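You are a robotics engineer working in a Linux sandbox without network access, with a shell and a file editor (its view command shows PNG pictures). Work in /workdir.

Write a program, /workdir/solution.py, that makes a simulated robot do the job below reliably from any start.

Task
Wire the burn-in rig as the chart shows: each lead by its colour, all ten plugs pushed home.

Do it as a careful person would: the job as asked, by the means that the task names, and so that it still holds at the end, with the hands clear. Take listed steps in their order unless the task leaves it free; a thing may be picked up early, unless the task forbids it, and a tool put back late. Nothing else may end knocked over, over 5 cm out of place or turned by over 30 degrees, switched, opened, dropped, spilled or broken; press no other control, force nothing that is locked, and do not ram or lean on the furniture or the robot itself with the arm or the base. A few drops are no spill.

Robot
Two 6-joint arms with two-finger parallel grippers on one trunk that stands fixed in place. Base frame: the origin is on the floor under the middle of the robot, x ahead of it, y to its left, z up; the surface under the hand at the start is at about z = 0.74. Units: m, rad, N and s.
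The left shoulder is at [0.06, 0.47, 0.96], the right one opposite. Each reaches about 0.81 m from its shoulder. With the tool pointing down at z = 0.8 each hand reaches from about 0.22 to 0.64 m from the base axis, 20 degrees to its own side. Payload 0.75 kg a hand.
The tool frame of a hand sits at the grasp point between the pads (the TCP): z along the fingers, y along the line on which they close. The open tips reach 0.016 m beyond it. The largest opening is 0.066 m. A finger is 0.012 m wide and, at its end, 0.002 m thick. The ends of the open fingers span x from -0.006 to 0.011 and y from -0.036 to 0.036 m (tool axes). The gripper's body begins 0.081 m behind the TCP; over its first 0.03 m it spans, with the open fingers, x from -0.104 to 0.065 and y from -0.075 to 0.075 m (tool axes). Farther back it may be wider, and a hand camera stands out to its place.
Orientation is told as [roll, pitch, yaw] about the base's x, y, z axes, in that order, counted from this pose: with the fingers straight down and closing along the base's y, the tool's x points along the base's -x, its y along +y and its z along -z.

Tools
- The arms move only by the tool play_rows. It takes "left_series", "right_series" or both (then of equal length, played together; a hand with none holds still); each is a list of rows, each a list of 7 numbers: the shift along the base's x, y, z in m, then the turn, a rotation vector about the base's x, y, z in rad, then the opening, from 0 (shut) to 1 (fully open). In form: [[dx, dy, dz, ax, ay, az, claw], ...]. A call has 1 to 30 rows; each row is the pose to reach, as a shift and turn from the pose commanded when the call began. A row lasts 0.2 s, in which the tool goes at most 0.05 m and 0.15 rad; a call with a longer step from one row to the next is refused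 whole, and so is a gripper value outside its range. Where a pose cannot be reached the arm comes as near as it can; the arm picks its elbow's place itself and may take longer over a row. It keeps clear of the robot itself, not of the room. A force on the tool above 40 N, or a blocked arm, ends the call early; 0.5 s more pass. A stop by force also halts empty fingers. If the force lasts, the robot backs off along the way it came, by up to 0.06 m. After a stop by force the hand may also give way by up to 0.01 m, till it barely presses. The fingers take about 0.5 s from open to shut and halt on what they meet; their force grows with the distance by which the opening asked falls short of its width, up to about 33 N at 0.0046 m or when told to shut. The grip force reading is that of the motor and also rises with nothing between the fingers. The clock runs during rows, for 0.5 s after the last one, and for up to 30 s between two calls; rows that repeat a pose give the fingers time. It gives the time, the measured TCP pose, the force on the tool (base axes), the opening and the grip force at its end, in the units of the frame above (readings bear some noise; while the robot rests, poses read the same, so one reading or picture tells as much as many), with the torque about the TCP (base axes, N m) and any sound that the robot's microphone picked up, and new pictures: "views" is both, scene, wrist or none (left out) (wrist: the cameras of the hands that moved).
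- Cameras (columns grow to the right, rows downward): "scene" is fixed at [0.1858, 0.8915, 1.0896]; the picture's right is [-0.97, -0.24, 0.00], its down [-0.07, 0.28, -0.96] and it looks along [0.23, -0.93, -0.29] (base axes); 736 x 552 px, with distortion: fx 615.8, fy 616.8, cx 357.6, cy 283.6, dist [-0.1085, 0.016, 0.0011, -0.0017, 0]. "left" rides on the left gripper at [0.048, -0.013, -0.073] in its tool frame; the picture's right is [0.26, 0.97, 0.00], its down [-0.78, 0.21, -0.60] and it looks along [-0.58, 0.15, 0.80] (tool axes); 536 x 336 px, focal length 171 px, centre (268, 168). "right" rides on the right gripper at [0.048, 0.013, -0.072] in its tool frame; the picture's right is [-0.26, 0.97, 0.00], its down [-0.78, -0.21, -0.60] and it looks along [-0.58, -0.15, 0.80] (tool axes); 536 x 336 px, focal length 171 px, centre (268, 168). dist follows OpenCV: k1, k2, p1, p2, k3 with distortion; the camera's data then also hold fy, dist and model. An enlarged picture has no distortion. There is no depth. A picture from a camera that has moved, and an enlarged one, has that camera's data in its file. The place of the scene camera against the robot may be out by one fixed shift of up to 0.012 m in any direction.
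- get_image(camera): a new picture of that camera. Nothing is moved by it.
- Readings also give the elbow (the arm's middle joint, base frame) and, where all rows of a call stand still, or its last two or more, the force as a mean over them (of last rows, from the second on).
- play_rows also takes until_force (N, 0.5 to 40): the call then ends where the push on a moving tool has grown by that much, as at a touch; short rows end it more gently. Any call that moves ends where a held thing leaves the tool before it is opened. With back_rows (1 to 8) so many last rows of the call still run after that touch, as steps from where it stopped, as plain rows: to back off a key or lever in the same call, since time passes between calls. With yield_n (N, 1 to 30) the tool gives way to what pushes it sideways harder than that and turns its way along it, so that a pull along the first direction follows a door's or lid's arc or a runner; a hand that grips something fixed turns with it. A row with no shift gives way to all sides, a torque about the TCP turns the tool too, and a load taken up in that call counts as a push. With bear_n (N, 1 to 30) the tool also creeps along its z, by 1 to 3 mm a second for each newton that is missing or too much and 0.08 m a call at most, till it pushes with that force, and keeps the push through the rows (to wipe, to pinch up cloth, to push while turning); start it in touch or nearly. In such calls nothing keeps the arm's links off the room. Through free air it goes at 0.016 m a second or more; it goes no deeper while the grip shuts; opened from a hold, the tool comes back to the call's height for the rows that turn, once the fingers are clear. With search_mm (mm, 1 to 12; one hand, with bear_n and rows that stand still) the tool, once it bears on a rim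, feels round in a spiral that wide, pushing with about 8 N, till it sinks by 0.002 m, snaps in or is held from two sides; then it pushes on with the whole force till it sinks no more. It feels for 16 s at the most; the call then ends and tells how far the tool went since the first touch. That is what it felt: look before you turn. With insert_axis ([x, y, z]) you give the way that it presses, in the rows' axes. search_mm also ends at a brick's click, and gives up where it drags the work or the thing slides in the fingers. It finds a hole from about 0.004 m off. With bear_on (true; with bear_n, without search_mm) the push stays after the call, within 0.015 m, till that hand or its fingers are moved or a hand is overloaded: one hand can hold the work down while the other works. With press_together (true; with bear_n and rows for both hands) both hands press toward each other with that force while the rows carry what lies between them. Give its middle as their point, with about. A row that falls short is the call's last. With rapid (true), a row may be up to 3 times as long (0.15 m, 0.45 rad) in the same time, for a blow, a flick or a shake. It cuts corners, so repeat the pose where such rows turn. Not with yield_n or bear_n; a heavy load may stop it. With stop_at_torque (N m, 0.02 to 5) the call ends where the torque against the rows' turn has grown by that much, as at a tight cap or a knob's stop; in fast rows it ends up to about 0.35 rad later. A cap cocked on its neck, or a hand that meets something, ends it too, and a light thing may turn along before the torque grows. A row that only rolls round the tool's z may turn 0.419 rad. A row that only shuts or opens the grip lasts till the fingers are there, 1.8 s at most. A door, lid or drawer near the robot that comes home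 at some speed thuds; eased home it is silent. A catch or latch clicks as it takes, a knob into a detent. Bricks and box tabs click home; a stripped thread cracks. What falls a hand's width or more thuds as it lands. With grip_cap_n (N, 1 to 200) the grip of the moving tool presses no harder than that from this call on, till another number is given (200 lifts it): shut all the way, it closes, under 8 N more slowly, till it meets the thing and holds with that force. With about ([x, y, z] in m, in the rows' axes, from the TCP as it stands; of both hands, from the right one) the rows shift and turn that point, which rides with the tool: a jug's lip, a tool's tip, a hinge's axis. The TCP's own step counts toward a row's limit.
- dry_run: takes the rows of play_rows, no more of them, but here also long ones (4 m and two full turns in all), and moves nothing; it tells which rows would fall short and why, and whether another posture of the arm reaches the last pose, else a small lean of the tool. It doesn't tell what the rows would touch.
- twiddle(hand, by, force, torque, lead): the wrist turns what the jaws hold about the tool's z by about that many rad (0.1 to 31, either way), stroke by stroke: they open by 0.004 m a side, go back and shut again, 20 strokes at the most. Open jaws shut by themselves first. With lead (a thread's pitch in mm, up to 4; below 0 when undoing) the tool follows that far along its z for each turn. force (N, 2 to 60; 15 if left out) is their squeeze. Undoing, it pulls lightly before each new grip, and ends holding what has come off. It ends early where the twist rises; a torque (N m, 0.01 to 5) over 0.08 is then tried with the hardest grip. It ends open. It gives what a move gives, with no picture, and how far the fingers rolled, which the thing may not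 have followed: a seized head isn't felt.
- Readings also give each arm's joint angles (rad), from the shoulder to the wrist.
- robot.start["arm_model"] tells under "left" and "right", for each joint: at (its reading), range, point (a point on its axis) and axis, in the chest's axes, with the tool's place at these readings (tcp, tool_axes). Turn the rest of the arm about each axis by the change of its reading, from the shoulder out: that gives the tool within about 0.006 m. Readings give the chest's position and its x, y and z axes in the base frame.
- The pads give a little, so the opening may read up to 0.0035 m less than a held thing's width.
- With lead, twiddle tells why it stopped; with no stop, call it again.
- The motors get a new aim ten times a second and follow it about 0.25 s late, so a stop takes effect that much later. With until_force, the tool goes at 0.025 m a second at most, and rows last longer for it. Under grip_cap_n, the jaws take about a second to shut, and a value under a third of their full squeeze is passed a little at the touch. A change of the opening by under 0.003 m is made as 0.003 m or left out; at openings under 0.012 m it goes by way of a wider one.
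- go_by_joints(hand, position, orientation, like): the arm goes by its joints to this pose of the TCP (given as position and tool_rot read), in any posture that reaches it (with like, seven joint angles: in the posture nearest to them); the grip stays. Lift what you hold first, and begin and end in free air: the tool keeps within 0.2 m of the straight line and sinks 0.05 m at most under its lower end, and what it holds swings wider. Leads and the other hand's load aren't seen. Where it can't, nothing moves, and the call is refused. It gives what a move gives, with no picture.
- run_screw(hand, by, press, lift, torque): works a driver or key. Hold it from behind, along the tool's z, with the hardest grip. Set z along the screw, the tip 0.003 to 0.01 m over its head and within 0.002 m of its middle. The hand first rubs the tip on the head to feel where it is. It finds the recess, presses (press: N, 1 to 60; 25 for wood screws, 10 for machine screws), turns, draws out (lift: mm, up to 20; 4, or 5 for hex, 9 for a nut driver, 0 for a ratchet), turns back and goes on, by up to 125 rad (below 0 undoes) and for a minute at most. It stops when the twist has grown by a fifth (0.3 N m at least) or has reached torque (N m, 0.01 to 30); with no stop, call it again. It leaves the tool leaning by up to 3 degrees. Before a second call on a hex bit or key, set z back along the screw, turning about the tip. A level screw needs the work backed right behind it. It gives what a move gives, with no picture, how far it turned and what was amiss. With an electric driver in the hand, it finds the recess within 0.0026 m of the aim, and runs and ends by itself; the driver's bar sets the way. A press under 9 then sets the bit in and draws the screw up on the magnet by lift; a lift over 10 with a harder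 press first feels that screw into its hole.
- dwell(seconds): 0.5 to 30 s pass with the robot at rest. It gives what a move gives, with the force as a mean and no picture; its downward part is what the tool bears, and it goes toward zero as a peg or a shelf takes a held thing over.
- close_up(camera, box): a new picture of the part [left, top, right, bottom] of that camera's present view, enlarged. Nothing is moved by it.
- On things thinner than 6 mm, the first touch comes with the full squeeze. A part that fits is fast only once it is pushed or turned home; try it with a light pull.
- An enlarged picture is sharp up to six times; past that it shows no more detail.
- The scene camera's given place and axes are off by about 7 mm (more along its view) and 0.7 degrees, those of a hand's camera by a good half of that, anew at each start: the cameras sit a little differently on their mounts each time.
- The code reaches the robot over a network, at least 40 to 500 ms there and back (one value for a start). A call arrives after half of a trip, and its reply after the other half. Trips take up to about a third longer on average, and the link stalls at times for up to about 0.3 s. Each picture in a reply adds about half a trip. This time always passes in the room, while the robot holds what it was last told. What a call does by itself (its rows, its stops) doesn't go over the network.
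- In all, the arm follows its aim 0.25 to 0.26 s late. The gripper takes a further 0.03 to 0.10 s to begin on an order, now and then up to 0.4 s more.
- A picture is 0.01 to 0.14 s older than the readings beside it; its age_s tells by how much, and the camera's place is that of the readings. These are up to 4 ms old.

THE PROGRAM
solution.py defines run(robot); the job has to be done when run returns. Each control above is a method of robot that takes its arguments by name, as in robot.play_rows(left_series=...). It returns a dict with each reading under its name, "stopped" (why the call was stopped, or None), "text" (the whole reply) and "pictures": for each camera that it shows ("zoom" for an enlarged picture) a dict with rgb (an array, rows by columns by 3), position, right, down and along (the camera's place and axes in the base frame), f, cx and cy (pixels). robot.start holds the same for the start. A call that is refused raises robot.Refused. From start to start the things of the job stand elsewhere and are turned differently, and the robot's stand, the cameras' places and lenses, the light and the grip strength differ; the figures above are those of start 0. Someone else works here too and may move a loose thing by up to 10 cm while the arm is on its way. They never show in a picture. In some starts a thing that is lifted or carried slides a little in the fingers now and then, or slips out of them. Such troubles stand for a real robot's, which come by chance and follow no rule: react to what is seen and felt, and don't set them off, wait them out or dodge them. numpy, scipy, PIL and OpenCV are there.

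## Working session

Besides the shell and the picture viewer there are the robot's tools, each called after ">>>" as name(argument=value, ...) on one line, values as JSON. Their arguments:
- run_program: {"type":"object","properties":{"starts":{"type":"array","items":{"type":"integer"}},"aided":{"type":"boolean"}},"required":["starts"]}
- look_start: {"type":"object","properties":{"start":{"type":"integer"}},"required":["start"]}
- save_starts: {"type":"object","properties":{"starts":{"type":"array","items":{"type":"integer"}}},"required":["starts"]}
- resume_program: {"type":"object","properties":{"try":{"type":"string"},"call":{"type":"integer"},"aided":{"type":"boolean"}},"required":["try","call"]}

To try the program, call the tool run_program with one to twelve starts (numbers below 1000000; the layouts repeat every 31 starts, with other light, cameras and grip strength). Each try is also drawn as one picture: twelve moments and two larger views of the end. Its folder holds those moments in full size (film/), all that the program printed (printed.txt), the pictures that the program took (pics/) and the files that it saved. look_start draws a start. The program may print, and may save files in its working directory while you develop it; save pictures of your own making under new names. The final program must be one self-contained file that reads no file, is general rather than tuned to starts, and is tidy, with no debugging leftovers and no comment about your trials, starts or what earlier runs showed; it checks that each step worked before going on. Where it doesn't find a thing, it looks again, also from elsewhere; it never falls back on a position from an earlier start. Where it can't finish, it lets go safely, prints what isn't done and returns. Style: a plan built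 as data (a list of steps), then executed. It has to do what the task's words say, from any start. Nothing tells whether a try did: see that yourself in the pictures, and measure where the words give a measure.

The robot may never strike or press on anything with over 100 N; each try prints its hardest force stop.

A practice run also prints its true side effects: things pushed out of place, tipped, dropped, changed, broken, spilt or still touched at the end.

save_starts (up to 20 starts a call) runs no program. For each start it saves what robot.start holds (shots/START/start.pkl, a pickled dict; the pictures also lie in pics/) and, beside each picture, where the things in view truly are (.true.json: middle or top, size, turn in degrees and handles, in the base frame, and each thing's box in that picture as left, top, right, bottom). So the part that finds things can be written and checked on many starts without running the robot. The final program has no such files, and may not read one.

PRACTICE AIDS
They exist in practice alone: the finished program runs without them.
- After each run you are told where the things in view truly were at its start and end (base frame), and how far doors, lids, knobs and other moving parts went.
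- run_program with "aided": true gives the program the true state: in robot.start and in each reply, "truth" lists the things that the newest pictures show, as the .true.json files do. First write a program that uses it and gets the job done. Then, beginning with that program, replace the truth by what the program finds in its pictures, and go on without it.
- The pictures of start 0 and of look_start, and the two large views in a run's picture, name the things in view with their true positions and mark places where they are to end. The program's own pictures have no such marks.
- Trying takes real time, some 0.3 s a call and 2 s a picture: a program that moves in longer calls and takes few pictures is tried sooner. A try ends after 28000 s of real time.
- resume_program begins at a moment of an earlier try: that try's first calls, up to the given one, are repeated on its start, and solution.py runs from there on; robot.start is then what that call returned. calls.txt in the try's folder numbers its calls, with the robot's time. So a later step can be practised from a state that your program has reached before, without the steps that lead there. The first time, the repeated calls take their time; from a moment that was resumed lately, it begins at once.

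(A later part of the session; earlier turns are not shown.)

```bash
cd /workdir && cat src/z_run.py src/a_base.py && cat tools/rec.py tools/wrap.py
```

```text
from h_job import *
# ---------------------------------------------------------------- the plan

Step = collections.namedtuple('Step', 'text action arguments vital')


def preparing_steps(job):
    steps = [Step(f'move the {arm.side} arm aside', job.park, (arm,), True) for arm in job.arms]
    for arm in job.arms:
        steps += [Step(f'find the {arm.side} camera on its hand', job.find_camera, (arm,), True),
                  Step(f'find the rig with the {arm.side} hand', job.find_rig, (arm,), True),
                  Step(f'look over the {arm.side} half of the table', job.survey, (arm,), True)]
    return steps + [Step('read the chart', job.read_chart, (job.arms[1],), True),
                    Step('find all plugs', job.complete_survey, (), False)]


def wiring_steps(job):
    """Put in the plugs that are not home, then look at every socket."""
    steps = [Step(f'plug the {colour} lead into {socket}', job.plug_in, (colour, socket, plug and plug.middle), False)
             for colour, socket, plug in job.open_work()]
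    colours = {socket: colour for colour, sockets in job.chart.items() for socket in sockets}
    return steps + [Step(f'see the {colours[socket]} plug home in {socket}', job.check, (colours[socket], socket), False)
                    for socket in SOCKETS]


def leaving_steps(job):
    return [Step(f'clear the {arm.side} hand', job.withdraw, (arm,), False) for arm in job.arms]


def execute(robot, steps):
    """Carry out the steps, up to the first vital one that fails; the texts of those that failed."""
    failures = []
    for step in steps:
        try:
            done = step.action(*step.arguments)
        except robot.Refused as refusal:
            print(f'Refused while trying to {step.text}: {refusal}')
            return failures + [step.text]
        if not done:
            trace('FAILED', step.text)  # DEV
            failures.append(step.text)
            if step.vital:
                break
    return failures


def run(robot):
    robot = Recorder(robot)  # DEV
    job = Job(robot)
    robot.job = job  # DEV
    failures = execute(robot, preparing_steps(job))
    for _ in range(3 if job.chart else 0):
        failures = execute(robot, wiring_steps(job))
        if not failures:
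            break
    failures += execute(robot, leaving_steps(job))
    for text in failures:
        print('Not done:', text)
    print(f'{len(job.seated)} of {len(SOCKETS)} plugs are home.')
import collections
import functools
import itertools
import math
import re  # DEV

import cv2
import numpy as np
from scipy.spatial.transform import Rotation

MM = 0.001
TABLE = 0.74
X, Y, Z = np.eye(3)
trace = lambda *a: None  # DEV


# ---------------------------------------------------------------- poses

def unit(v):
    return v / np.maximum(np.linalg.norm(v, axis=-1, keepdims=True), 1e-12)


def turn(vector):
    return cv2.Rodrigues(np.asarray(vector, float))[0]


def turn_of(matrix):
    return Rotation.from_matrix(matrix).as_rotvec()


def pose(place=(0, 0, 0), axes=None):
    out = np.eye(4)
    out[:3, 3] = place
    if axes is not None:
        out[:3, :3] = axes
    return out


def inverse(frame):
    return pose(-frame[:3, :3].T @ frame[:3, 3], frame[:3, :3].T)


def carry(frame, points):
    return np.asarray(points, float) @ frame[:3, :3].T + frame[:3, 3]


def shifted(frame, shift):
    return pose(frame[:3, 3] + shift, frame[:3, :3])


def slide(shift):
    return np.r_[shift, 0, 0, 0]


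def nudged(frame, step, pivot=None):
    """The frame shifted by step[:3] and turned by step[3:] about the pivot (its own origin if none)."""
    pivot = frame[:3, 3] if pivot is None else pivot
    spin = turn(step[3:])
    return pose(pivot + spin @ (frame[:3, 3] - pivot) + step[:3], spin @ frame[:3, :3])


def step_between(start, end, pivot=None):
    """The step for which nudged(start, step, pivot) is end."""
    pivot = start[:3, 3] if pivot is None else pivot
    spin = end[:3, :3] @ start[:3, :3].T
    return np.r_[end[:3, 3] - pivot - spin @ (start[:3, 3] - pivot), turn_of(spin)]


def tool_axes(heading, lean=0.0):
    """Fingers down, the camera looking along the heading, the tips leaning that way."""
    return turn(heading * Z) @ turn(-lean * Y) @ np.diag([-1.0, 1.0, -1.0])


def heading_of(vector):
    return math.atan2(vector[1], vector[0])


def wrapped(angle):
    return (angle + math.pi) % (2 * math.pi) - math.pi


# ---------------------------------------------------------------- pictures

class Picture:
    """One image with its lens; points are given in the camera's own axes."""

    def __init__(self, data):
        self.rgb = np.asarray(data['rgb'], np.float32)
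        self.grey = self.rgb.mean(2)
        self.focal = float(data['f'])
        self.centre = np.array([data['cx'], data['cy']], float) - 0.5
        self.size = np.array(self.grey.shape[::-1])
        axes = np.array([data['right'], data['down'], data['along']], float).T
        self.stated = pose(data['position'], Rotation.from_matrix(axes).as_matrix())

    def pixels(self, points):
        return points[..., :2] / np.maximum(points[..., 2:], 1e-3) * self.focal + self.centre

    def rays(self, pixels):
        flat = (np.asarray(pixels, float) - self.centre) / self.focal
        return np.concatenate([flat, np.ones_like(flat[..., :1])], -1)

    def shows(self, points, margin=0.0):
        pixels = self.pixels(points)
        return (points[..., 2] > 0.02) & ((pixels >= margin) & (pixels <= self.size - 1 - margin)).all(-1)


def sample(image, pixels):
    pixels = np.asarray(pixels, np.float32)
    return cv2.remap(image, pixels[..., 0], pixels[..., 1], cv2.INTER_LINEAR, borderMode=cv2.BORDER_REPLICATE)


def flattened(picture, camera, corner, across, down, size):
    """The picture redrawn on the plane corner + column * across + row * down, and where it covers it."""
    lens = np.array([[picture.focal, 0, picture.centre[0]], [0, picture.focal, picture.centre[1]], [0, 0, 1]])
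    warp = lens @ camera[:3, :3].T @ np.c_[across, down, corner - camera[:3, 3]]
    image = cv2.warpPerspective(picture.rgb, warp, size, flags=cv2.INTER_LINEAR | cv2.WARP_INVERSE_MAP)
    seen = cv2.warpPerspective(np.ones(picture.grey.shape, np.uint8), warp, size,
                               flags=cv2.INTER_NEAREST | cv2.WARP_INVERSE_MAP)
    depth = warp[2, 0] * np.arange(size[0]) + warp[2, 1] * np.arange(size[1])[:, None] + warp[2, 2]
    seen = (seen > 0) & (depth > 0)
    return image * seen[..., None], seen


def nearest_edges(image, pixels, normals, reach, least):
    """How far along each normal the image rises most steeply, and whether it rises by at least that much."""
    steps = np.arange(-int(reach) - 2, int(reach) + 3, dtype=float)
    line = pixels[:, None] + normals[:, None] * steps[:, None]
    side = normals[:, None, ::-1] * [0.7, -0.7]
    profile = (sample(image, line - side) + sample(image, line) + sample(image, line + side)) / 3
    rise = profile[:, 2:] - profile[:, :-2]
    peak = (rise[:, 1:-1] >= rise[:, :-2]) & (rise[:, 1:-1] >= rise[:, 2:])
    best = np.argmax(np.where(peak, rise[:, 1:-1], 0) / (1 + (steps[2:-2] / (reach + 0.5)) ** 2), 1)
    rows = np.arange(len(best))
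    before, top, after = rise[rows, best], rise[rows, best + 1], rise[rows, best + 2]
    fraction = 0.5 * (before - after) / np.minimum(before - 2 * top + after, -1e-6)
    return steps[2:-2][best] + np.clip(fraction, -0.5, 0.5), peak[rows, best] & (top > least)


def fit_camera(prior, pivot, spread, measure, reaches, guess=None):
    """Refine the camera's pose against a model until the model's edges lie on the picture's.

    measure(camera, reach) yields (picture, model points, normals, offsets, weights).  spread is the prior's
    information matrix about the pivot.  Returns the pose, the information that the pictures gave, and the
    number of edge points that agree.
    """
    camera, gained, agreeing = prior if guess is None else guess, np.zeros((6, 6)), 0
    for reach in reaches:
        slopes, misses, weights, widths = [], [], [], []
        for picture, points, normals, offsets, weight in measure(camera, reach):
            local = carry(inverse(camera), points)
            scale = picture.focal / local[:, 2]
            pull = np.c_[normals, -(normals * local[:, :2]).sum(1) / local[:, 2]] * scale[:, None] @ camera[:3, :3].T
            slopes.append(-np.c_[pull, np.cross(points - pivot, pull)])
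            misses.append(offsets)
            weights.append(weight / (0.3 ** 2 + (0.15 * MM * scale) ** 2))
            widths.append(np.maximum(0.8, 0.35 * reach * scale))
        if not slopes:
            return prior, np.zeros((6, 6)), 0
        slopes, misses, weights, widths = map(np.concatenate, (slopes, misses, weights, widths))
        moved, step = step_between(prior, camera, pivot), np.zeros(6)
        for _ in range(5):
            left = (misses - slopes @ step) / widths
            trust = weights / (1 + left ** 2) ** 2
            gained = slopes.T @ (slopes * trust[:, None])
            step = np.linalg.solve(gained + spread, slopes.T @ (trust * misses) - spread @ moved)
        camera, agreeing = nudged(camera, step, pivot), int((abs(left) < 1).sum())
    return camera, gained, agreeing


def likely_poses(picture, camera, pivot, doubt, points, grain, agreement, keep=3):
    """Camera poses within the doubt that suit the picture best, tried in steps of about `grain` pixels."""
    pixels = picture.pixels(carry(inverse(camera), points))
    root = np.linalg.cholesky(doubt)
    slopes = np.stack([(picture.pixels(carry(inverse(nudged(camera, 0.01 * step, pivot)), points)) - pixels).ravel()
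                       for step in root.T]) / 0.01
    modes, sizes, _ = np.linalg.svd(slopes / math.sqrt(len(points)), full_matrices=False)
    counts = np.minimum(2.5 * sizes[:4] / (1.5 * grain), [15, 15, 3, 1]).round().astype(int)
    grids = [np.linspace(-2.5, 2.5, 2 * count + 1) if count else [0.0] for count in counts]
    trials = np.stack(np.meshgrid(*grids), -1).reshape(-1, 4) @ modes[:, :4].T
    score = agreement(pixels + (trials @ slopes).reshape(len(trials), -1, 2), grain) - 0.004 * (trials ** 2).sum(1)
    return [nudged(camera, root @ trials[index], pivot) for index in np.argsort(-score)[:keep]]
import pickle
np.set_printoptions(precision=1, suppress=True, linewidth=250)
CAP = 3200
class Cap(Exception): pass
class Recorder:
    def __init__(s, robot):
        global trace
        Recorder.last = s
        s.robot, s.log, s.Refused, s.lines, s.job, s.time, s.pics = robot, [], robot.Refused, [], None, 0, 0
        s.start = robot.start; s.keep('start', {}, robot.start); trace = s.note
    def keep(s, name, kw, o):
        o = dict(o); s.time = o.get('time', s.time)
        if o.get('pictures'):
            o['pictures'] = {k: dict(v, rgb=cv2.imencode('.png', np.asarray(v['rgb']), [cv2.IMWRITE_PNG_COMPRESSION, 1])[1]) for k, v in o['pictures'].items()}
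            if s.job and 'camera' in kw and kw['camera'] != 'scene':
                a = s.job.arms[kw['camera'] == 'right']; o['state'] = dict(camera=a.camera, seat=a.seat, tool=a.tool, gap=a.gap, table=a.table, base=a.base)
        s.log.append((name, kw, o))
        if o.get('pictures'): s.pics = len(s.log) - 1
        if o.get('stopped') and 'search_mm' not in kw and not ('until_force' in kw and 'as was asked;' in o['stopped']): s.note('STOP', o['stopped'])
        if o.get('heard') and 'search_mm' not in kw: s.note('HEARD', o['heard'])
        if 'out of reach' in o.get('text', ''): s.note('REACH', [l for l in o['text'].split('\n') if 'out of reach' in l])
    def note(s, *a):
        def f(v):
            if isinstance(v, (float, np.floating)): return '%.2f' % v
            if isinstance(v, (tuple, list)): return '(' + ' '.join(map(f, v)) + ')'
            return ' '.join(str(v).split())
        s.lines.append('%4.0f #%d ' % (s.time, s.pics) + ' '.join(map(f, a)))
    def __getattr__(s, name):
        def call(**kw):
            if s.time > CAP: raise Cap()
            o = getattr(s.robot, name)(**kw); s.keep(name, kw, o); return o
        return call
    def save(s):
        pickle.dump(s.log, open('log.pkl', 'wb')); open('trace.txt', 'w').write('\n'.join(s.lines) + '\n')
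_run = run
def run(robot):
    try: _run(robot)
    except Cap: print('CAP', len(Recorder.last.job.seated))
    finally: Recorder.last.save()
```

```bash
cd /workdir && cat src/b_rig.py src/c_arm.py
```

```text
from a_base import *
# ---------------------------------------------------------------- the rig and its print

# Outlines of the printed type, 100 units high; a second loop is a hole.
TYPE = {
    '1': '-8,50 -32,34 -32,18 -9,32 -9,-35 -33,-35 -33,-50 33,-50 33,-35 11,-35 11,50',
    '2': '20,45 10,49 -5,50 -19,46 -29,35 -33,22 -15,21 -9,33 2,35 11,31 14,21 11,13 5,6 -17,-13 -28,-26 -34,-37 '
         '-34,-50 34,-50 34,-34 -11,-34 -4,-23 23,0 31,13 33,25 29,38',
    '3': '-12,49 -26,40 -33,24 -15,23 -10,32 0,35 10,32 14,23 12,14 5,9 -9,8 -9,-6 5,-7 13,-12 16,-21 11,-32 0,-35 '
         '-11,-32 -17,-21 -35,-22 -29,-37 -18,-47 0,-50 14,-48 26,-42 34,-30 35,-19 31,-8 23,-2 13,1 27,9 32,21 '
         '30,35 24,43 14,48 2,50',
    '4': '4,50 -38,-14 -38,-29 7,-29 7,-50 26,-50 26,-29 38,-29 38,-15 26,-15 26,50 | 7,31 7,-15 -22,-15',
    'A': '-12,50 -48,-50 -28,-50 -19,-25 19,-25 28,-50 48,-50 12,50 | 0,33 14,-9 -14,-9',
    'B': '-44,50 -44,-50 8,-50 26,-46 38,-38 44,-24 41,-10 34,-3 21,2 33,9 38,22 35,36 25,46 5,50 | '
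         '-23,-7 8,-7 18,-10 23,-21 19,-30 7,-34 -23,-34 | -23,34 3,34 14,31 18,21 14,12 5,9 -23,9',
    'C': '20,47 1,50 -19,46 -34,35 -42,21 -45,1 -42,-21 -33,-37 -17,-47 1,-50 20,-47 35,-39 46,-23 29,-17 20,-29 '
         '2,-34 -12,-30 -21,-20 -25,0 -22,18 -13,30 1,34 18,30 27,19 45,24 35,40',
    'D': '-44,50 -44,-50 0,-50 16,-46 28,-39 38,-27 43,-10 43,12 39,25 32,36 20,44 8,48 -6,50 | '
         '-24,34 -6,34 9,30 18,22 23,9 23,-8 19,-19 12,-28 -2,-34 -24,-34',
    'E': '-40,50 -40,-50 40,-50 40,-34 -20,-34 -20,-7 32,-7 32,9 -20,9 -20,34 37,34 37,50',
    'K': '-45,50 -45,-50 -24,-50 -24,-13 -13,-5 22,-50 46,-50 1,8 42,50 19,50 -24,5 -24,50',
    'O': '-18,47 -34,38 -44,24 -48,1 -44,-22 -35,-37 -20,-47 0,-50 18,-47 33,-39 43,-25 48,-1 45,20 36,36 21,46 '
         '0,50 | 0,34 14,30 23,21 28,1 24,-19 15,-30 0,-34 -15,-30 -24,-19 -28,0 -24,20 -15,30',
    'P': '-41,50 -41,-50 -21,-50 -21,-15 8,-15 24,-11 35,-2 41,17 37,33 27,45 6,50 | '
         '-21,34 4,34 16,30 20,18 16,5 4,1 -21,1',
    'R': '-43,50 -43,-50 -23,-50 -23,-11 0,-11 23,-50 45,-50 19,-8 34,1 42,19 38,35 27,46 7,50 | '
         '-23,34 5,34 17,30 21,20 17,9 6,5 -23,5',
    'S': '-16,48 -29,42 -37,26 -35,12 -26,2 -10,-4 12,-10 20,-17 19,-28 11,-33 -2,-34 -14,-30 -21,-20 -40,-24 '
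         '-32,-41 -18,-48 0,-50 18,-48 32,-40 40,-24 37,-9 26,2 -11,13 -17,22 -12,32 0,35 12,32 19,24 37,27 '
         '30,41 17,48 0,50',
    'U': '-42,50 -42,-14 -37,-33 -24,-45 -1,-50 23,-45 37,-33 42,-14 42,50 22,50 22,-12 16,-28 0,-34 -16,-28 '
         '-22,-12 -22,50',
    'W': '-66,50 -43,-50 -18,-50 0,27 18,-50 43,-50 66,50 47,50 30,-30 11,50 -11,50 -30,-30 -47,50',
}

# The rig's frame lies on the table under socket 3: x into the boxes, y along them to the left, z up.
SOCKETS = {'POWER DC': 385, 'DOCK A': 285, 'DOCK B': 175, 'SOURCE 1': 84, 'SOURCE 2': 42, 'SOURCE 3': 0,
           'SOURCE 4': -42, 'SOURCE DC': -84, 'DOCK C': -175, 'DOCK D': -285}
SOCKET_HEIGHT = 28 * MM
RIG_TOP = 58.3 * MM
RIG_ENDS = (-330 * MM, 420 * MM)
TABLE_EDGE = -289 * MM
COLOUR_BAR = ((220, 210, 40), (50, 200, 210), (50, 190, 60), (210, 60, 200), (220, 60, 55), (60, 70, 215))


def socket_place(name):
    return np.array([0, SOCKETS[name] * MM, SOCKET_HEIGHT])


def glyph(letter, right, up, height):
    return [np.array([point.split(',') for point in loop.split()], float) * height / 100 + [right, up]
            for loop in TYPE[letter].split('|')]


def oblong(right, up, width, height):
    return np.array([[-1, -1], [1, -1], [1, 1], [-1, 1]]) * [width / 2, height / 2] + [right, up]


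def disc(right, up, diameter):
    angles = np.linspace(0, 2 * math.pi, 24, endpoint=False)
    return np.c_[np.cos(angles), np.sin(angles)] * diameter / 2 + [right, up]


def rig_marks():
    """All print as (face, loops, light on dark?, stroke width), in mm to the right and up as it is read."""
    marks = []

    def write(face, letters, light):
        for letter, right, up, height in letters:
            height *= {'C': 1.03, 'O': 1.03, '3': 1.005, 'D': 0.985, 'K': 1.025}.get(letter, 1)
            marks.append((face, glyph(letter, right, up, height), light, 0.18 * height))

    for name, place in SOCKETS.items():
        box, label = name.split()
        at, light = -place, box != 'POWER'
        if label == 'DC':
            write('front', [('D', at - 6.75, 46, 13.65), ('C', at + 6.95, 46, 13.65)], light)
            marks.append(('rim', [disc(at, 28, 8.1), disc(at, 28, 6.3)], True, 0.9) if light else
                         ('rim', [disc(at, 28, 6.8)], False, 3.0))
        else:
            nudge = {'1': 0.15, '2': -0.3, '3': -0.3, 'A': -0.2, 'C': -0.1}.get(label, 0)
            write('front', [(label, at + nudge, 46.05, 13.85)], light)
            marks.append(('rim', [oblong(at, 28, 16.9, 7.3), oblong(at, 28, 15.0, 5.3)], True, 0.9))
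        if box == 'DOCK':
            first = -28.7 if label in 'ABC' else -28.8
            offsets = (0, 13.2, 26.75, 40.1, {'A': 57.1, 'B': 57.6, 'C': 57.45, 'D': 57.65}[label])
            write('top', [(c, at + first + o, 16.1, 12.65) for c, o in zip('DOCK' + label, offsets)], True)
        elif box == 'POWER':
            write('top', [(c, at + o, 19.4, 9.0) for c, o in zip('POWER', (-20.1, -10.9, 0.15, 10.85, 19.9))], False)
            marks += [('top', [oblong(at, 58.35 + 7.7 * i, 42.1, 3.2)], False, 3.2) for i in range(7)]
        elif label == 'DC':
            write('top', [('D', at - 8.7, 22.6, 16.95), ('C', at + 8.55, 22.6, 16.95)], False)
        else:
            nudge = {'1': 0.45, '2': -0.4, '3': -0.5}.get(label, 0)
            write('top', [(label, at + nudge, 22.65, 24.5)], False)
    marks.append(('top', [oblong(0, 54.7, 210.2, 99.3)], True, 4.0))
    return marks


def on_face(face, flat):
    flat = np.asarray(flat, float) * MM
    right, up = flat[..., 0], flat[..., 1]
    if face == 'top':
        return np.stack([up, -right, np.full_like(up, RIG_TOP)], -1)
    return np.stack([np.full_like(up, -0.45 * MM if face == 'rim' else 0), -right, up], -1)


def rig_edges():
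    """Points on the print's edges, their directions (the light side to the left) and stroke widths."""
    points, tangents, strokes = [], [], []
    for face, loops, light, stroke in rig_marks():
        for index, loop in enumerate(loops):
            if (cv2.contourArea(loop.astype(np.float32), True) > 0) != ((index == 0) == light):
                loop = loop[::-1]
            for start, end in zip(loop, np.roll(loop, -1, 0)):
                count = max(1, round(np.linalg.norm(end - start) / max(1.2, stroke * 0.7)))
                points.append(on_face(face, start + (end - start) * ((np.arange(count) + 0.5) / count)[:, None]))
                tangents += [unit(on_face(face, end) - on_face(face, start))] * count
                strokes += [stroke * MM] * count
    return np.concatenate(points), np.array(tangents), np.array(strokes)


RIG_EDGES = rig_edges()


def rig_lines(picture, camera, free):
    """The print's edge points that a picture shows: their numbers, pixels, normals and stroke widths in pixels."""
    points, tangents, strokes = RIG_EDGES
    outward = np.where(points[:, 2:] < RIG_TOP - MM, -X, Z)
    local = carry(inverse(camera), points)
    chosen = np.flatnonzero(free & ((unit(camera[:3, 3] - points) * outward).sum(1) > 0.12) & picture.shows(local, 4))
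    local, tangents = local[chosen], tangents[chosen]
    pixels = picture.pixels(local)
    normals = unit(picture.pixels(local + 0.1 * MM * tangents @ camera[:3, :3]) - pixels)[:, ::-1] * [1, -1]
    inward = np.cross(outward[chosen], tangents) * strokes[chosen, None]
    return chosen, pixels, normals, ((picture.pixels(local + inward @ camera[:3, :3]) - pixels) * normals).sum(1)


def measure_rig(pictures, camera, reach, unhidden):
    points, free = RIG_EDGES[0], unhidden.copy()
    for picture in sorted(pictures, key=lambda p: -p.focal):
        chosen, pixels, normals, widths = rig_lines(picture, camera, free)
        if not len(chosen):
            continue
        free[chosen] = False
        span = max(1.5, reach * picture.focal / np.median(carry(inverse(camera), points[chosen])[:, 2]))
        offsets, found = nearest_edges(picture.grey, pixels, normals, span, 14)
        found &= widths > 1.0
        weights = np.clip(widths[found] / 3, 0, 1) ** 2 * 0.3
        yield picture, points[chosen[found]], normals[found], offsets[found], weights


def sight_rig(pictures, camera, pivot, doubt, unhidden):
    """The camera's pose from the rig's print, the information in it, and the share of the print that agrees."""
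    spread, picture = np.linalg.inv(doubt), pictures[-1]
    chosen, _, normals, widths = rig_lines(picture, camera, unhidden)
    kept = np.flatnonzero(widths > 1.3)
    if len(kept) < 40:
        return camera, np.zeros((6, 6)), 0.0
    kept = kept[::1 + len(kept) // 250]
    points, normals, widths = RIG_EDGES[0][chosen[kept]], normals[kept], widths[kept]

    def agreement(pixels, blur):
        smooth = cv2.GaussianBlur(picture.grey, (0, 0), blur)
        across = normals * np.minimum(widths / 2, 2 * blur)[:, None]
        return np.clip(sample(smooth, pixels + across) - sample(smooth, pixels - across), -40, 40).mean(1) / 40

    blur = max(0.7, np.median(widths) / 3)
    guesses = likely_poses(picture, camera, pivot, doubt, points, blur, agreement)
    fits = [fit_camera(camera, pivot, spread, lambda c, reach: measure_rig(pictures, c, reach, unhidden),
                       np.array([3, 2, 1.3, 0.8, 0.5]) * MM, guess) for guess in guesses]
    camera, information, _ = max(fits, key=lambda fit: fit[2])
    share = agreement(picture.pixels(carry(inverse(camera), points))[None], 0.7)[0]
    return camera, information, share


def source_label(scale):
    """The source's top as it looks from above, with x up and y to the left."""
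    image = np.full((int(120 * scale * 4), int(230 * scale * 4), 3), 60, np.uint8)

    def paint(loops, colour):
        cv2.fillPoly(image, [np.int32((loop * [1, -1] + [115, 115]) * scale * 4) for loop in loops], colour)

    paint([oblong(0, 55, 210, 100)], (220, 220, 220))
    for index, colour in enumerate(COLOUR_BAR):
        paint([oblong(-55 + 27.5 * index, 57.7, 27.5, 18)], colour)
    for face, loops, light, _ in rig_marks():
        if face == 'top' and not light and abs(loops[0][:, 0]).max() < 105:
            paint(loops, (60, 60, 60))
    return cv2.resize(image, None, fx=0.25, fy=0.25, interpolation=cv2.INTER_AREA).astype(np.float32)


def search_rig(picture, camera):
    """The rig's rough pose in the base frame from the label on the source, and how well it matches."""
    cell, best = 2 * MM, (-1.0, None)
    label = source_label(MM / cell)
    for heading in np.radians(np.arange(-24, 25, 2.0)):
        axes = turn(heading * Z)
        corner = np.array([0.5, 0, TABLE + RIG_TOP]) + axes @ [0.3, 0.42, 0]
        image, _ = flattened(picture, camera, corner, -cell * axes[:, 1], -cell * axes[:, 0], (420, 260))
        score = cv2.matchTemplate(image, label, cv2.TM_CCOEFF_NORMED)
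        row, column = np.unravel_index(np.argmax(np.nan_to_num(score)), score.shape)
        if score[row, column] > best[0]:
            place = corner - axes @ [(row - 0.5) * cell + 115 * MM, (column - 0.5) * cell + 115 * MM, RIG_TOP]
            best = float(score[row, column]), pose(place, axes)
    return best[1], best[0]
from b_rig import *
# ---------------------------------------------------------------- arms

JOINTS = [0, 1, 3, 4, 5, 6]
FULL_GAP = 66 * MM
# What is unknown of an arm: six joint offsets, a shift of its readings, and the seat of its camera.
ARM_SPREAD = np.r_[0.025, 0.012, 0.012, 0.06, 0.04, 0.06, [1.5 * MM] * 3, [6 * MM] * 3, [0.008] * 3]
# The joints' stiffness in N m to the radian, and how far the first may lag before the arm counts as blocked.
STIFFNESS = np.array([74, 200, 200, 25, 47, 15])
LONGEST_LAG = 0.114
SIGHTING_NOISE = np.diag([(0.3 * MM) ** 2] * 3 + [0.002 ** 2] * 3)


def loosened(information, times=1):
    """The information that is left once the noise of a sighting is allowed for."""
    return np.linalg.solve(np.eye(6) + information @ SIGHTING_NOISE * times, information)


def twists(axes, points, pivot):
    """The steps about the pivot that unit turns about these lines make, as columns."""
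    return np.c_[np.cross(axes, pivot - points), axes].T


class Arm:
    """One arm.  Its poses are the true ones in the rig's frame, unless they are called read or commanded."""

    def __init__(self, robot, side):
        self.robot, self.side, self.sign = robot, side, 1 if side == 'left' else -1
        model, chest = robot.start['arm_model'][side], pose(robot.start['chest position'])
        self.axes = unit(np.array(model['axis'], float)[JOINTS])
        self.points = carry(chest, np.array(model['point'])[JOINTS])
        self.zero = np.array(model['at'])[JOINTS]
        self.limits = np.array(model['range'])[JOINTS]
        self.flange = chest @ pose(model['tcp'], Rotation.from_matrix(np.transpose(model['tool_axes'])).as_matrix())
        self.span = np.linalg.norm(self.points[[2, 4]] - self.points[[1, 2]], axis=1).sum()
        self.errors = np.zeros(len(ARM_SPREAD))
        self.base = np.eye(4)
        self.take(robot.start)
        self.command, self.opening = self.read, FULL_GAP
        self.lens = Picture(robot.start['pictures'][side])
        self.stated_seat = inverse(self.read) @ self.lens.stated
        self.table = np.full(3, 150.0)

    def take(self, reply):
        axes = Rotation.from_euler('xyz', reply[self.side + '_tool_rot']).as_matrix() @ tool_axes(0)
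        self.read = pose(reply[self.side + '_position'], axes)
        self.joints = np.array(reply[self.side + '_joint angles'])[JOINTS]
        self.gap = reply[self.side + '_finger_gap']
        self.force = np.array(reply.get(self.side + '_mean force', reply[self.side + '_wrist_force']))
        self.heard_snap = 'snap' in str(reply.get('heard'))
        self.reply = reply

    def chain(self, joints):
        """The joints' axes, points on them, and the tool, in the base frame."""
        frame, axes, points = np.eye(4), [], []
        for axis, point, angle in zip(self.axes, self.points, joints - self.zero):
            axes.append(frame[:3, :3] @ axis)
            points.append(carry(frame, point))
            spin = turn(axis * angle)
            frame = frame @ pose(point - spin @ point, spin)
        return np.array(axes), np.array(points), frame @ self.flange

    def true_tool(self, joints, read):
        correction = self.chain(joints + self.errors[:6])[2] @ inverse(self.chain(joints)[2])
        return self.base @ shifted(correction @ read, self.errors[6:9])

    @property
    def tool(self):
        return self.true_tool(self.joints, self.read)

    @property
    def seat(self):
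        return nudged(self.stated_seat, self.errors[9:])

    @property
    def camera(self):
        return self.tool @ self.seat

    def wrist(self, tool):
        """The wrist's place from the shoulder, for a pose of the tool in the base frame."""
        return carry(tool @ inverse(self.flange), self.points[4]) - self.points[1]

    def leashed(self, goal):
        """A goal in the base frame, drawn toward the shoulder as far as keeps the elbow bent."""
        wrist = self.wrist(goal)
        return shifted(goal, -unit(wrist) * max(0, np.linalg.norm(wrist) - self.span + 18 * MM))

    def joints_for(self, target, exact=True, slack=0.04):
        """What the joints read when the tool is at the target (or, if not exact, stretched toward it), or None."""
        wanted = shifted(inverse(self.base) @ target, -self.errors[6:9])
        goal = self.leashed(wanted)
        if exact and not np.allclose(goal, wanted):
            return None
        bearing = heading_of(self.wrist(goal))
        joints = self.zero.copy()
        joints[0] += (bearing - heading_of(self.points[4] - self.points[1])) * self.axes[0, 2]
        joints[5] = wrapped(heading_of(goal[:3, 1]) - math.pi / 2 - bearing) * self.sign
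        for _ in range(30):
            axes, points, tool = self.chain(joints)
            miss = step_between(tool, goal)
            if abs(miss).max() < 2e-5:
                inside = (joints > self.limits[:, 0] + slack) & (joints < self.limits[:, 1] - slack)
                return joints - self.errors[:6] if inside.all() else None
            slopes = twists(axes, points, tool[:3, 3])
            step = np.linalg.solve(slopes.T @ slopes + 1e-5 * np.eye(6), slopes.T @ miss)
            joints += step / max(1.0, abs(step).max() / 0.4)
        return None

    def play(self, commands, rest=1, **options):
        """Run through the commanded poses and stay at the last one for some rows; False if it was stopped."""
        commands = list(commands) + commands[-1:] * rest
        for first in range(0, len(commands), 20):
            part = commands[first:first + 20]
            rows = [[*map(float, step_between(self.command, command)), self.opening / FULL_GAP] for command in part]
            self.take(self.robot.play_rows(**{self.side + '_series': rows}, **options))
            self.command = part[-1]
            if self.reply['stopped'] or any('out of reach' in key for key in self.reply):
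                self.command = self.read
                return False
        return True

    def line(self, start, end, pace):
        step = step_between(start, end)
        count = max(1, math.ceil(np.linalg.norm(step[:3]) / pace), math.ceil(np.linalg.norm(step[3:]) / 0.13))
        return [nudged(start, step * (row + 1) / count) for row in range(count)]

    def travel(self, *targets, rise=0.0, pace=0.04, **options):
        """Rise, then go through the targets on straight lines, turning the way that the joints allow."""
        self.command = nudged(self.command, 0.3 * step_between(self.command, self.read))
        commands, start = self.line(self.command, shifted(self.command, max(0, rise) * Z), pace), self.joints
        for target in targets:
            end = self.joints_for(target, exact=False)
            if end is None:
                return False
            origin, goal = commands[-1][:3, 3], self.chain(end)[2][:3, 3]
            count = 1 + int(abs(end - start).max() / 1.5)
            for part in np.arange(1, count + 1) / count:
                axes = self.chain(start + (end - start) * part)[2][:3, :3]
                commands += self.line(commands[-1], pose(origin + (goal - origin) * part, axes), pace)
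            start = end
        return self.play([self.leashed(command) for command in commands], rest=2, **options)

    def shift(self, step, pace=0.02, **options):
        """Move the commanded pose by a step in the rig's frame."""
        change = (np.reshape(step, (2, 3)) @ self.base[:3, :3]).ravel()
        return self.play(self.line(self.command, nudged(self.command, change), pace), **options)

    def settle(self, target, within=1.0 * MM, tries=4):
        """Correct the command until the soft joints have brought the tool to the target, unless it meets something."""
        for _ in range(tries):
            miss = step_between(self.tool, target)
            if np.linalg.norm(miss[:3]) < within and np.linalg.norm(miss[3:]) < within / 0.06:
                return True
            if not self.shift(0.85 * miss) or np.linalg.norm(self.force) > 20:
                return False
        return False

    def push(self, pushes, in_line):
        """Push along the rig's x with one (force, rocking turn) after another while in_line() holds; whether it snapped.

        A plain shift of the command would press mostly sideways, as the arm is far stiffer along itself than across.
        So each joint is strained by its share of the force, which is eased where the first joint would lag too far.
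        """
        ahead, across = self.base[0, :3], -self.sign * self.base[1, :3]
        start, command, joints = self.read, self.command, self.joints
        axes, points, tool = self.chain(joints)
        slopes = twists(axes, points, tool[:3, 3])
        trim, advance, snapped = np.zeros(6), np.zeros(3), False
        for force, rock in pushes:
            rock = rock @ self.base[:3, :3]
            motion = np.linalg.solve(slopes, np.r_[advance + np.cross(16 * MM * ahead, rock), rock])
            for ease in np.arange(0, 30, 0.5):
                wanted = (force - 0.6 * ease) * ahead + (2 + 0.4 * ease) * across
                strain = (slide(wanted) + trim) @ slopes / STIFFNESS
                goal = self.chain(joints + motion + strain)[2] @ inverse(tool) @ command
                if abs(heading_of(self.wrist(goal)) - heading_of(self.wrist(self.read))) < LONGEST_LAG:
                    break
            going = self.play(self.line(self.command, goal, 0.012), rest=3)
            moved, snapped = step_between(start, self.read), self.heard_snap
            trace('push', force, ease, moved / MM, self.force, trim, self.gap / MM, self.reply.get('heard'), str(self.reply['stopped'])[26:70])  # DEV
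            if not going:
                return snapped
            advance = ahead * (moved[:3] @ ahead)
            trim += np.r_[0.3 * (wanted + self.force), 4 * (rock - moved[3:])]
            if snapped or not in_line():
                break
        self.play(self.line(self.command, shifted(command, advance), 0.015))
        return snapped or self.heard_snap

    def grip(self, gap):
        self.opening = gap
        return self.play([self.command], rest=4)

    def look(self):
        reply = self.robot.get_image(camera=self.side)
        return Picture(reply['pictures'][self.side])

    def zoom(self, points):
        """An enlarged picture of the part of the wide one that holds the points."""
        lens = self.lens
        pixels = np.clip(lens.pixels(carry(inverse(self.camera), points)), 0, lens.size)
        low, high = pixels.min(0) - 4, pixels.max(0) + 4
        half = lens.size / 2 * np.clip(((high - low) / lens.size).max(), 1 / 6, 1)
        middle = np.clip((low + high) / 2, half, lens.size - half)
        reply = self.robot.close_up(camera=self.side, box=[*map(float, middle - half), *map(float, middle + half)])
        return Picture(reply['pictures']['zoom'])


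class Calibration:
    """Where the rig stands and how each arm misreads itself, fitted to all sightings of the rig's print."""

    def __init__(self, arms):
        self.arms, self.sightings = arms, []
        self.values = np.zeros(4 + len(arms) * len(ARM_SPREAD))
        self.prior = np.diag(np.r_[1, 1, 3 * MM, 1, np.tile(ARM_SPREAD, len(arms))] ** -2.0)
        self.pull = np.zeros(len(self.values))
        self.covariance = np.linalg.inv(self.prior)
        self.spread_out()

    def columns(self, arm):
        return 4 + len(ARM_SPREAD) * self.arms.index(arm) + np.arange(len(ARM_SPREAD))

    def spread_out(self):
        for arm in self.arms:
            arm.base = inverse(pose(self.values[:3] + TABLE * Z, turn(self.values[3] * Z)))
            arm.errors = self.values[self.columns(arm)]

    def place_rig(self, rig):
        self.values[:4] = [*rig[:2, 3], 0, heading_of(rig[:3, 0])]
        self.spread_out()

    def predict(self, arm, joints, read, pivot):
        """The camera's pose, and how it moves about the pivot with each unknown."""
        tool = arm.true_tool(joints, read)
        camera, spin = tool @ arm.seat, arm.base[:3, :3]
        axes, points, _ = arm.chain(joints + arm.errors[:6])
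        slopes = np.zeros((6, len(self.values)))
        slopes[:3, :3], slopes[:, 3:4] = -spin, twists(-Z[None], np.zeros(3), pivot)
        slopes[:, self.columns(arm)] = np.c_[
            twists(axes @ spin.T, carry(arm.base, points), pivot), np.r_[spin, np.zeros((3, 3))],
            np.r_[tool[:3, :3], np.zeros((3, 3))], twists(tool[:3, :3].T, camera[:3, 3], pivot)]
        return camera, slopes

    def doubt(self, arm, pivot):
        slopes = self.predict(arm, arm.joints, arm.read, pivot)[1]
        return slopes @ self.covariance @ slopes.T + SIGHTING_NOISE

    def add_sighting(self, arm, camera, information, pivot):
        self.sightings.append((arm, arm.joints, arm.read, camera, loosened(information), pivot))
        self.refit()

    def add_seat(self, arm, seat, information):
        columns = self.columns(arm)[9:]
        self.prior[np.ix_(columns, columns)] += information
        self.pull[columns] += information @ step_between(arm.stated_seat, seat)
        self.refit()

    def refit(self):
        for _ in range(3):
            normal, push = self.prior.copy(), self.pull - self.prior @ self.values
            for arm, joints, read, seen, information, pivot in self.sightings:
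                camera, slopes = self.predict(arm, joints, read, pivot)
                miss = step_between(camera, seen, pivot)
                weight = information / (1 + miss @ information @ miss / 30)
                normal += slopes.T @ weight @ slopes
                push += slopes.T @ weight @ miss
            self.covariance = np.linalg.inv(normal)
            self.values += self.covariance @ push
            self.spread_out()
```

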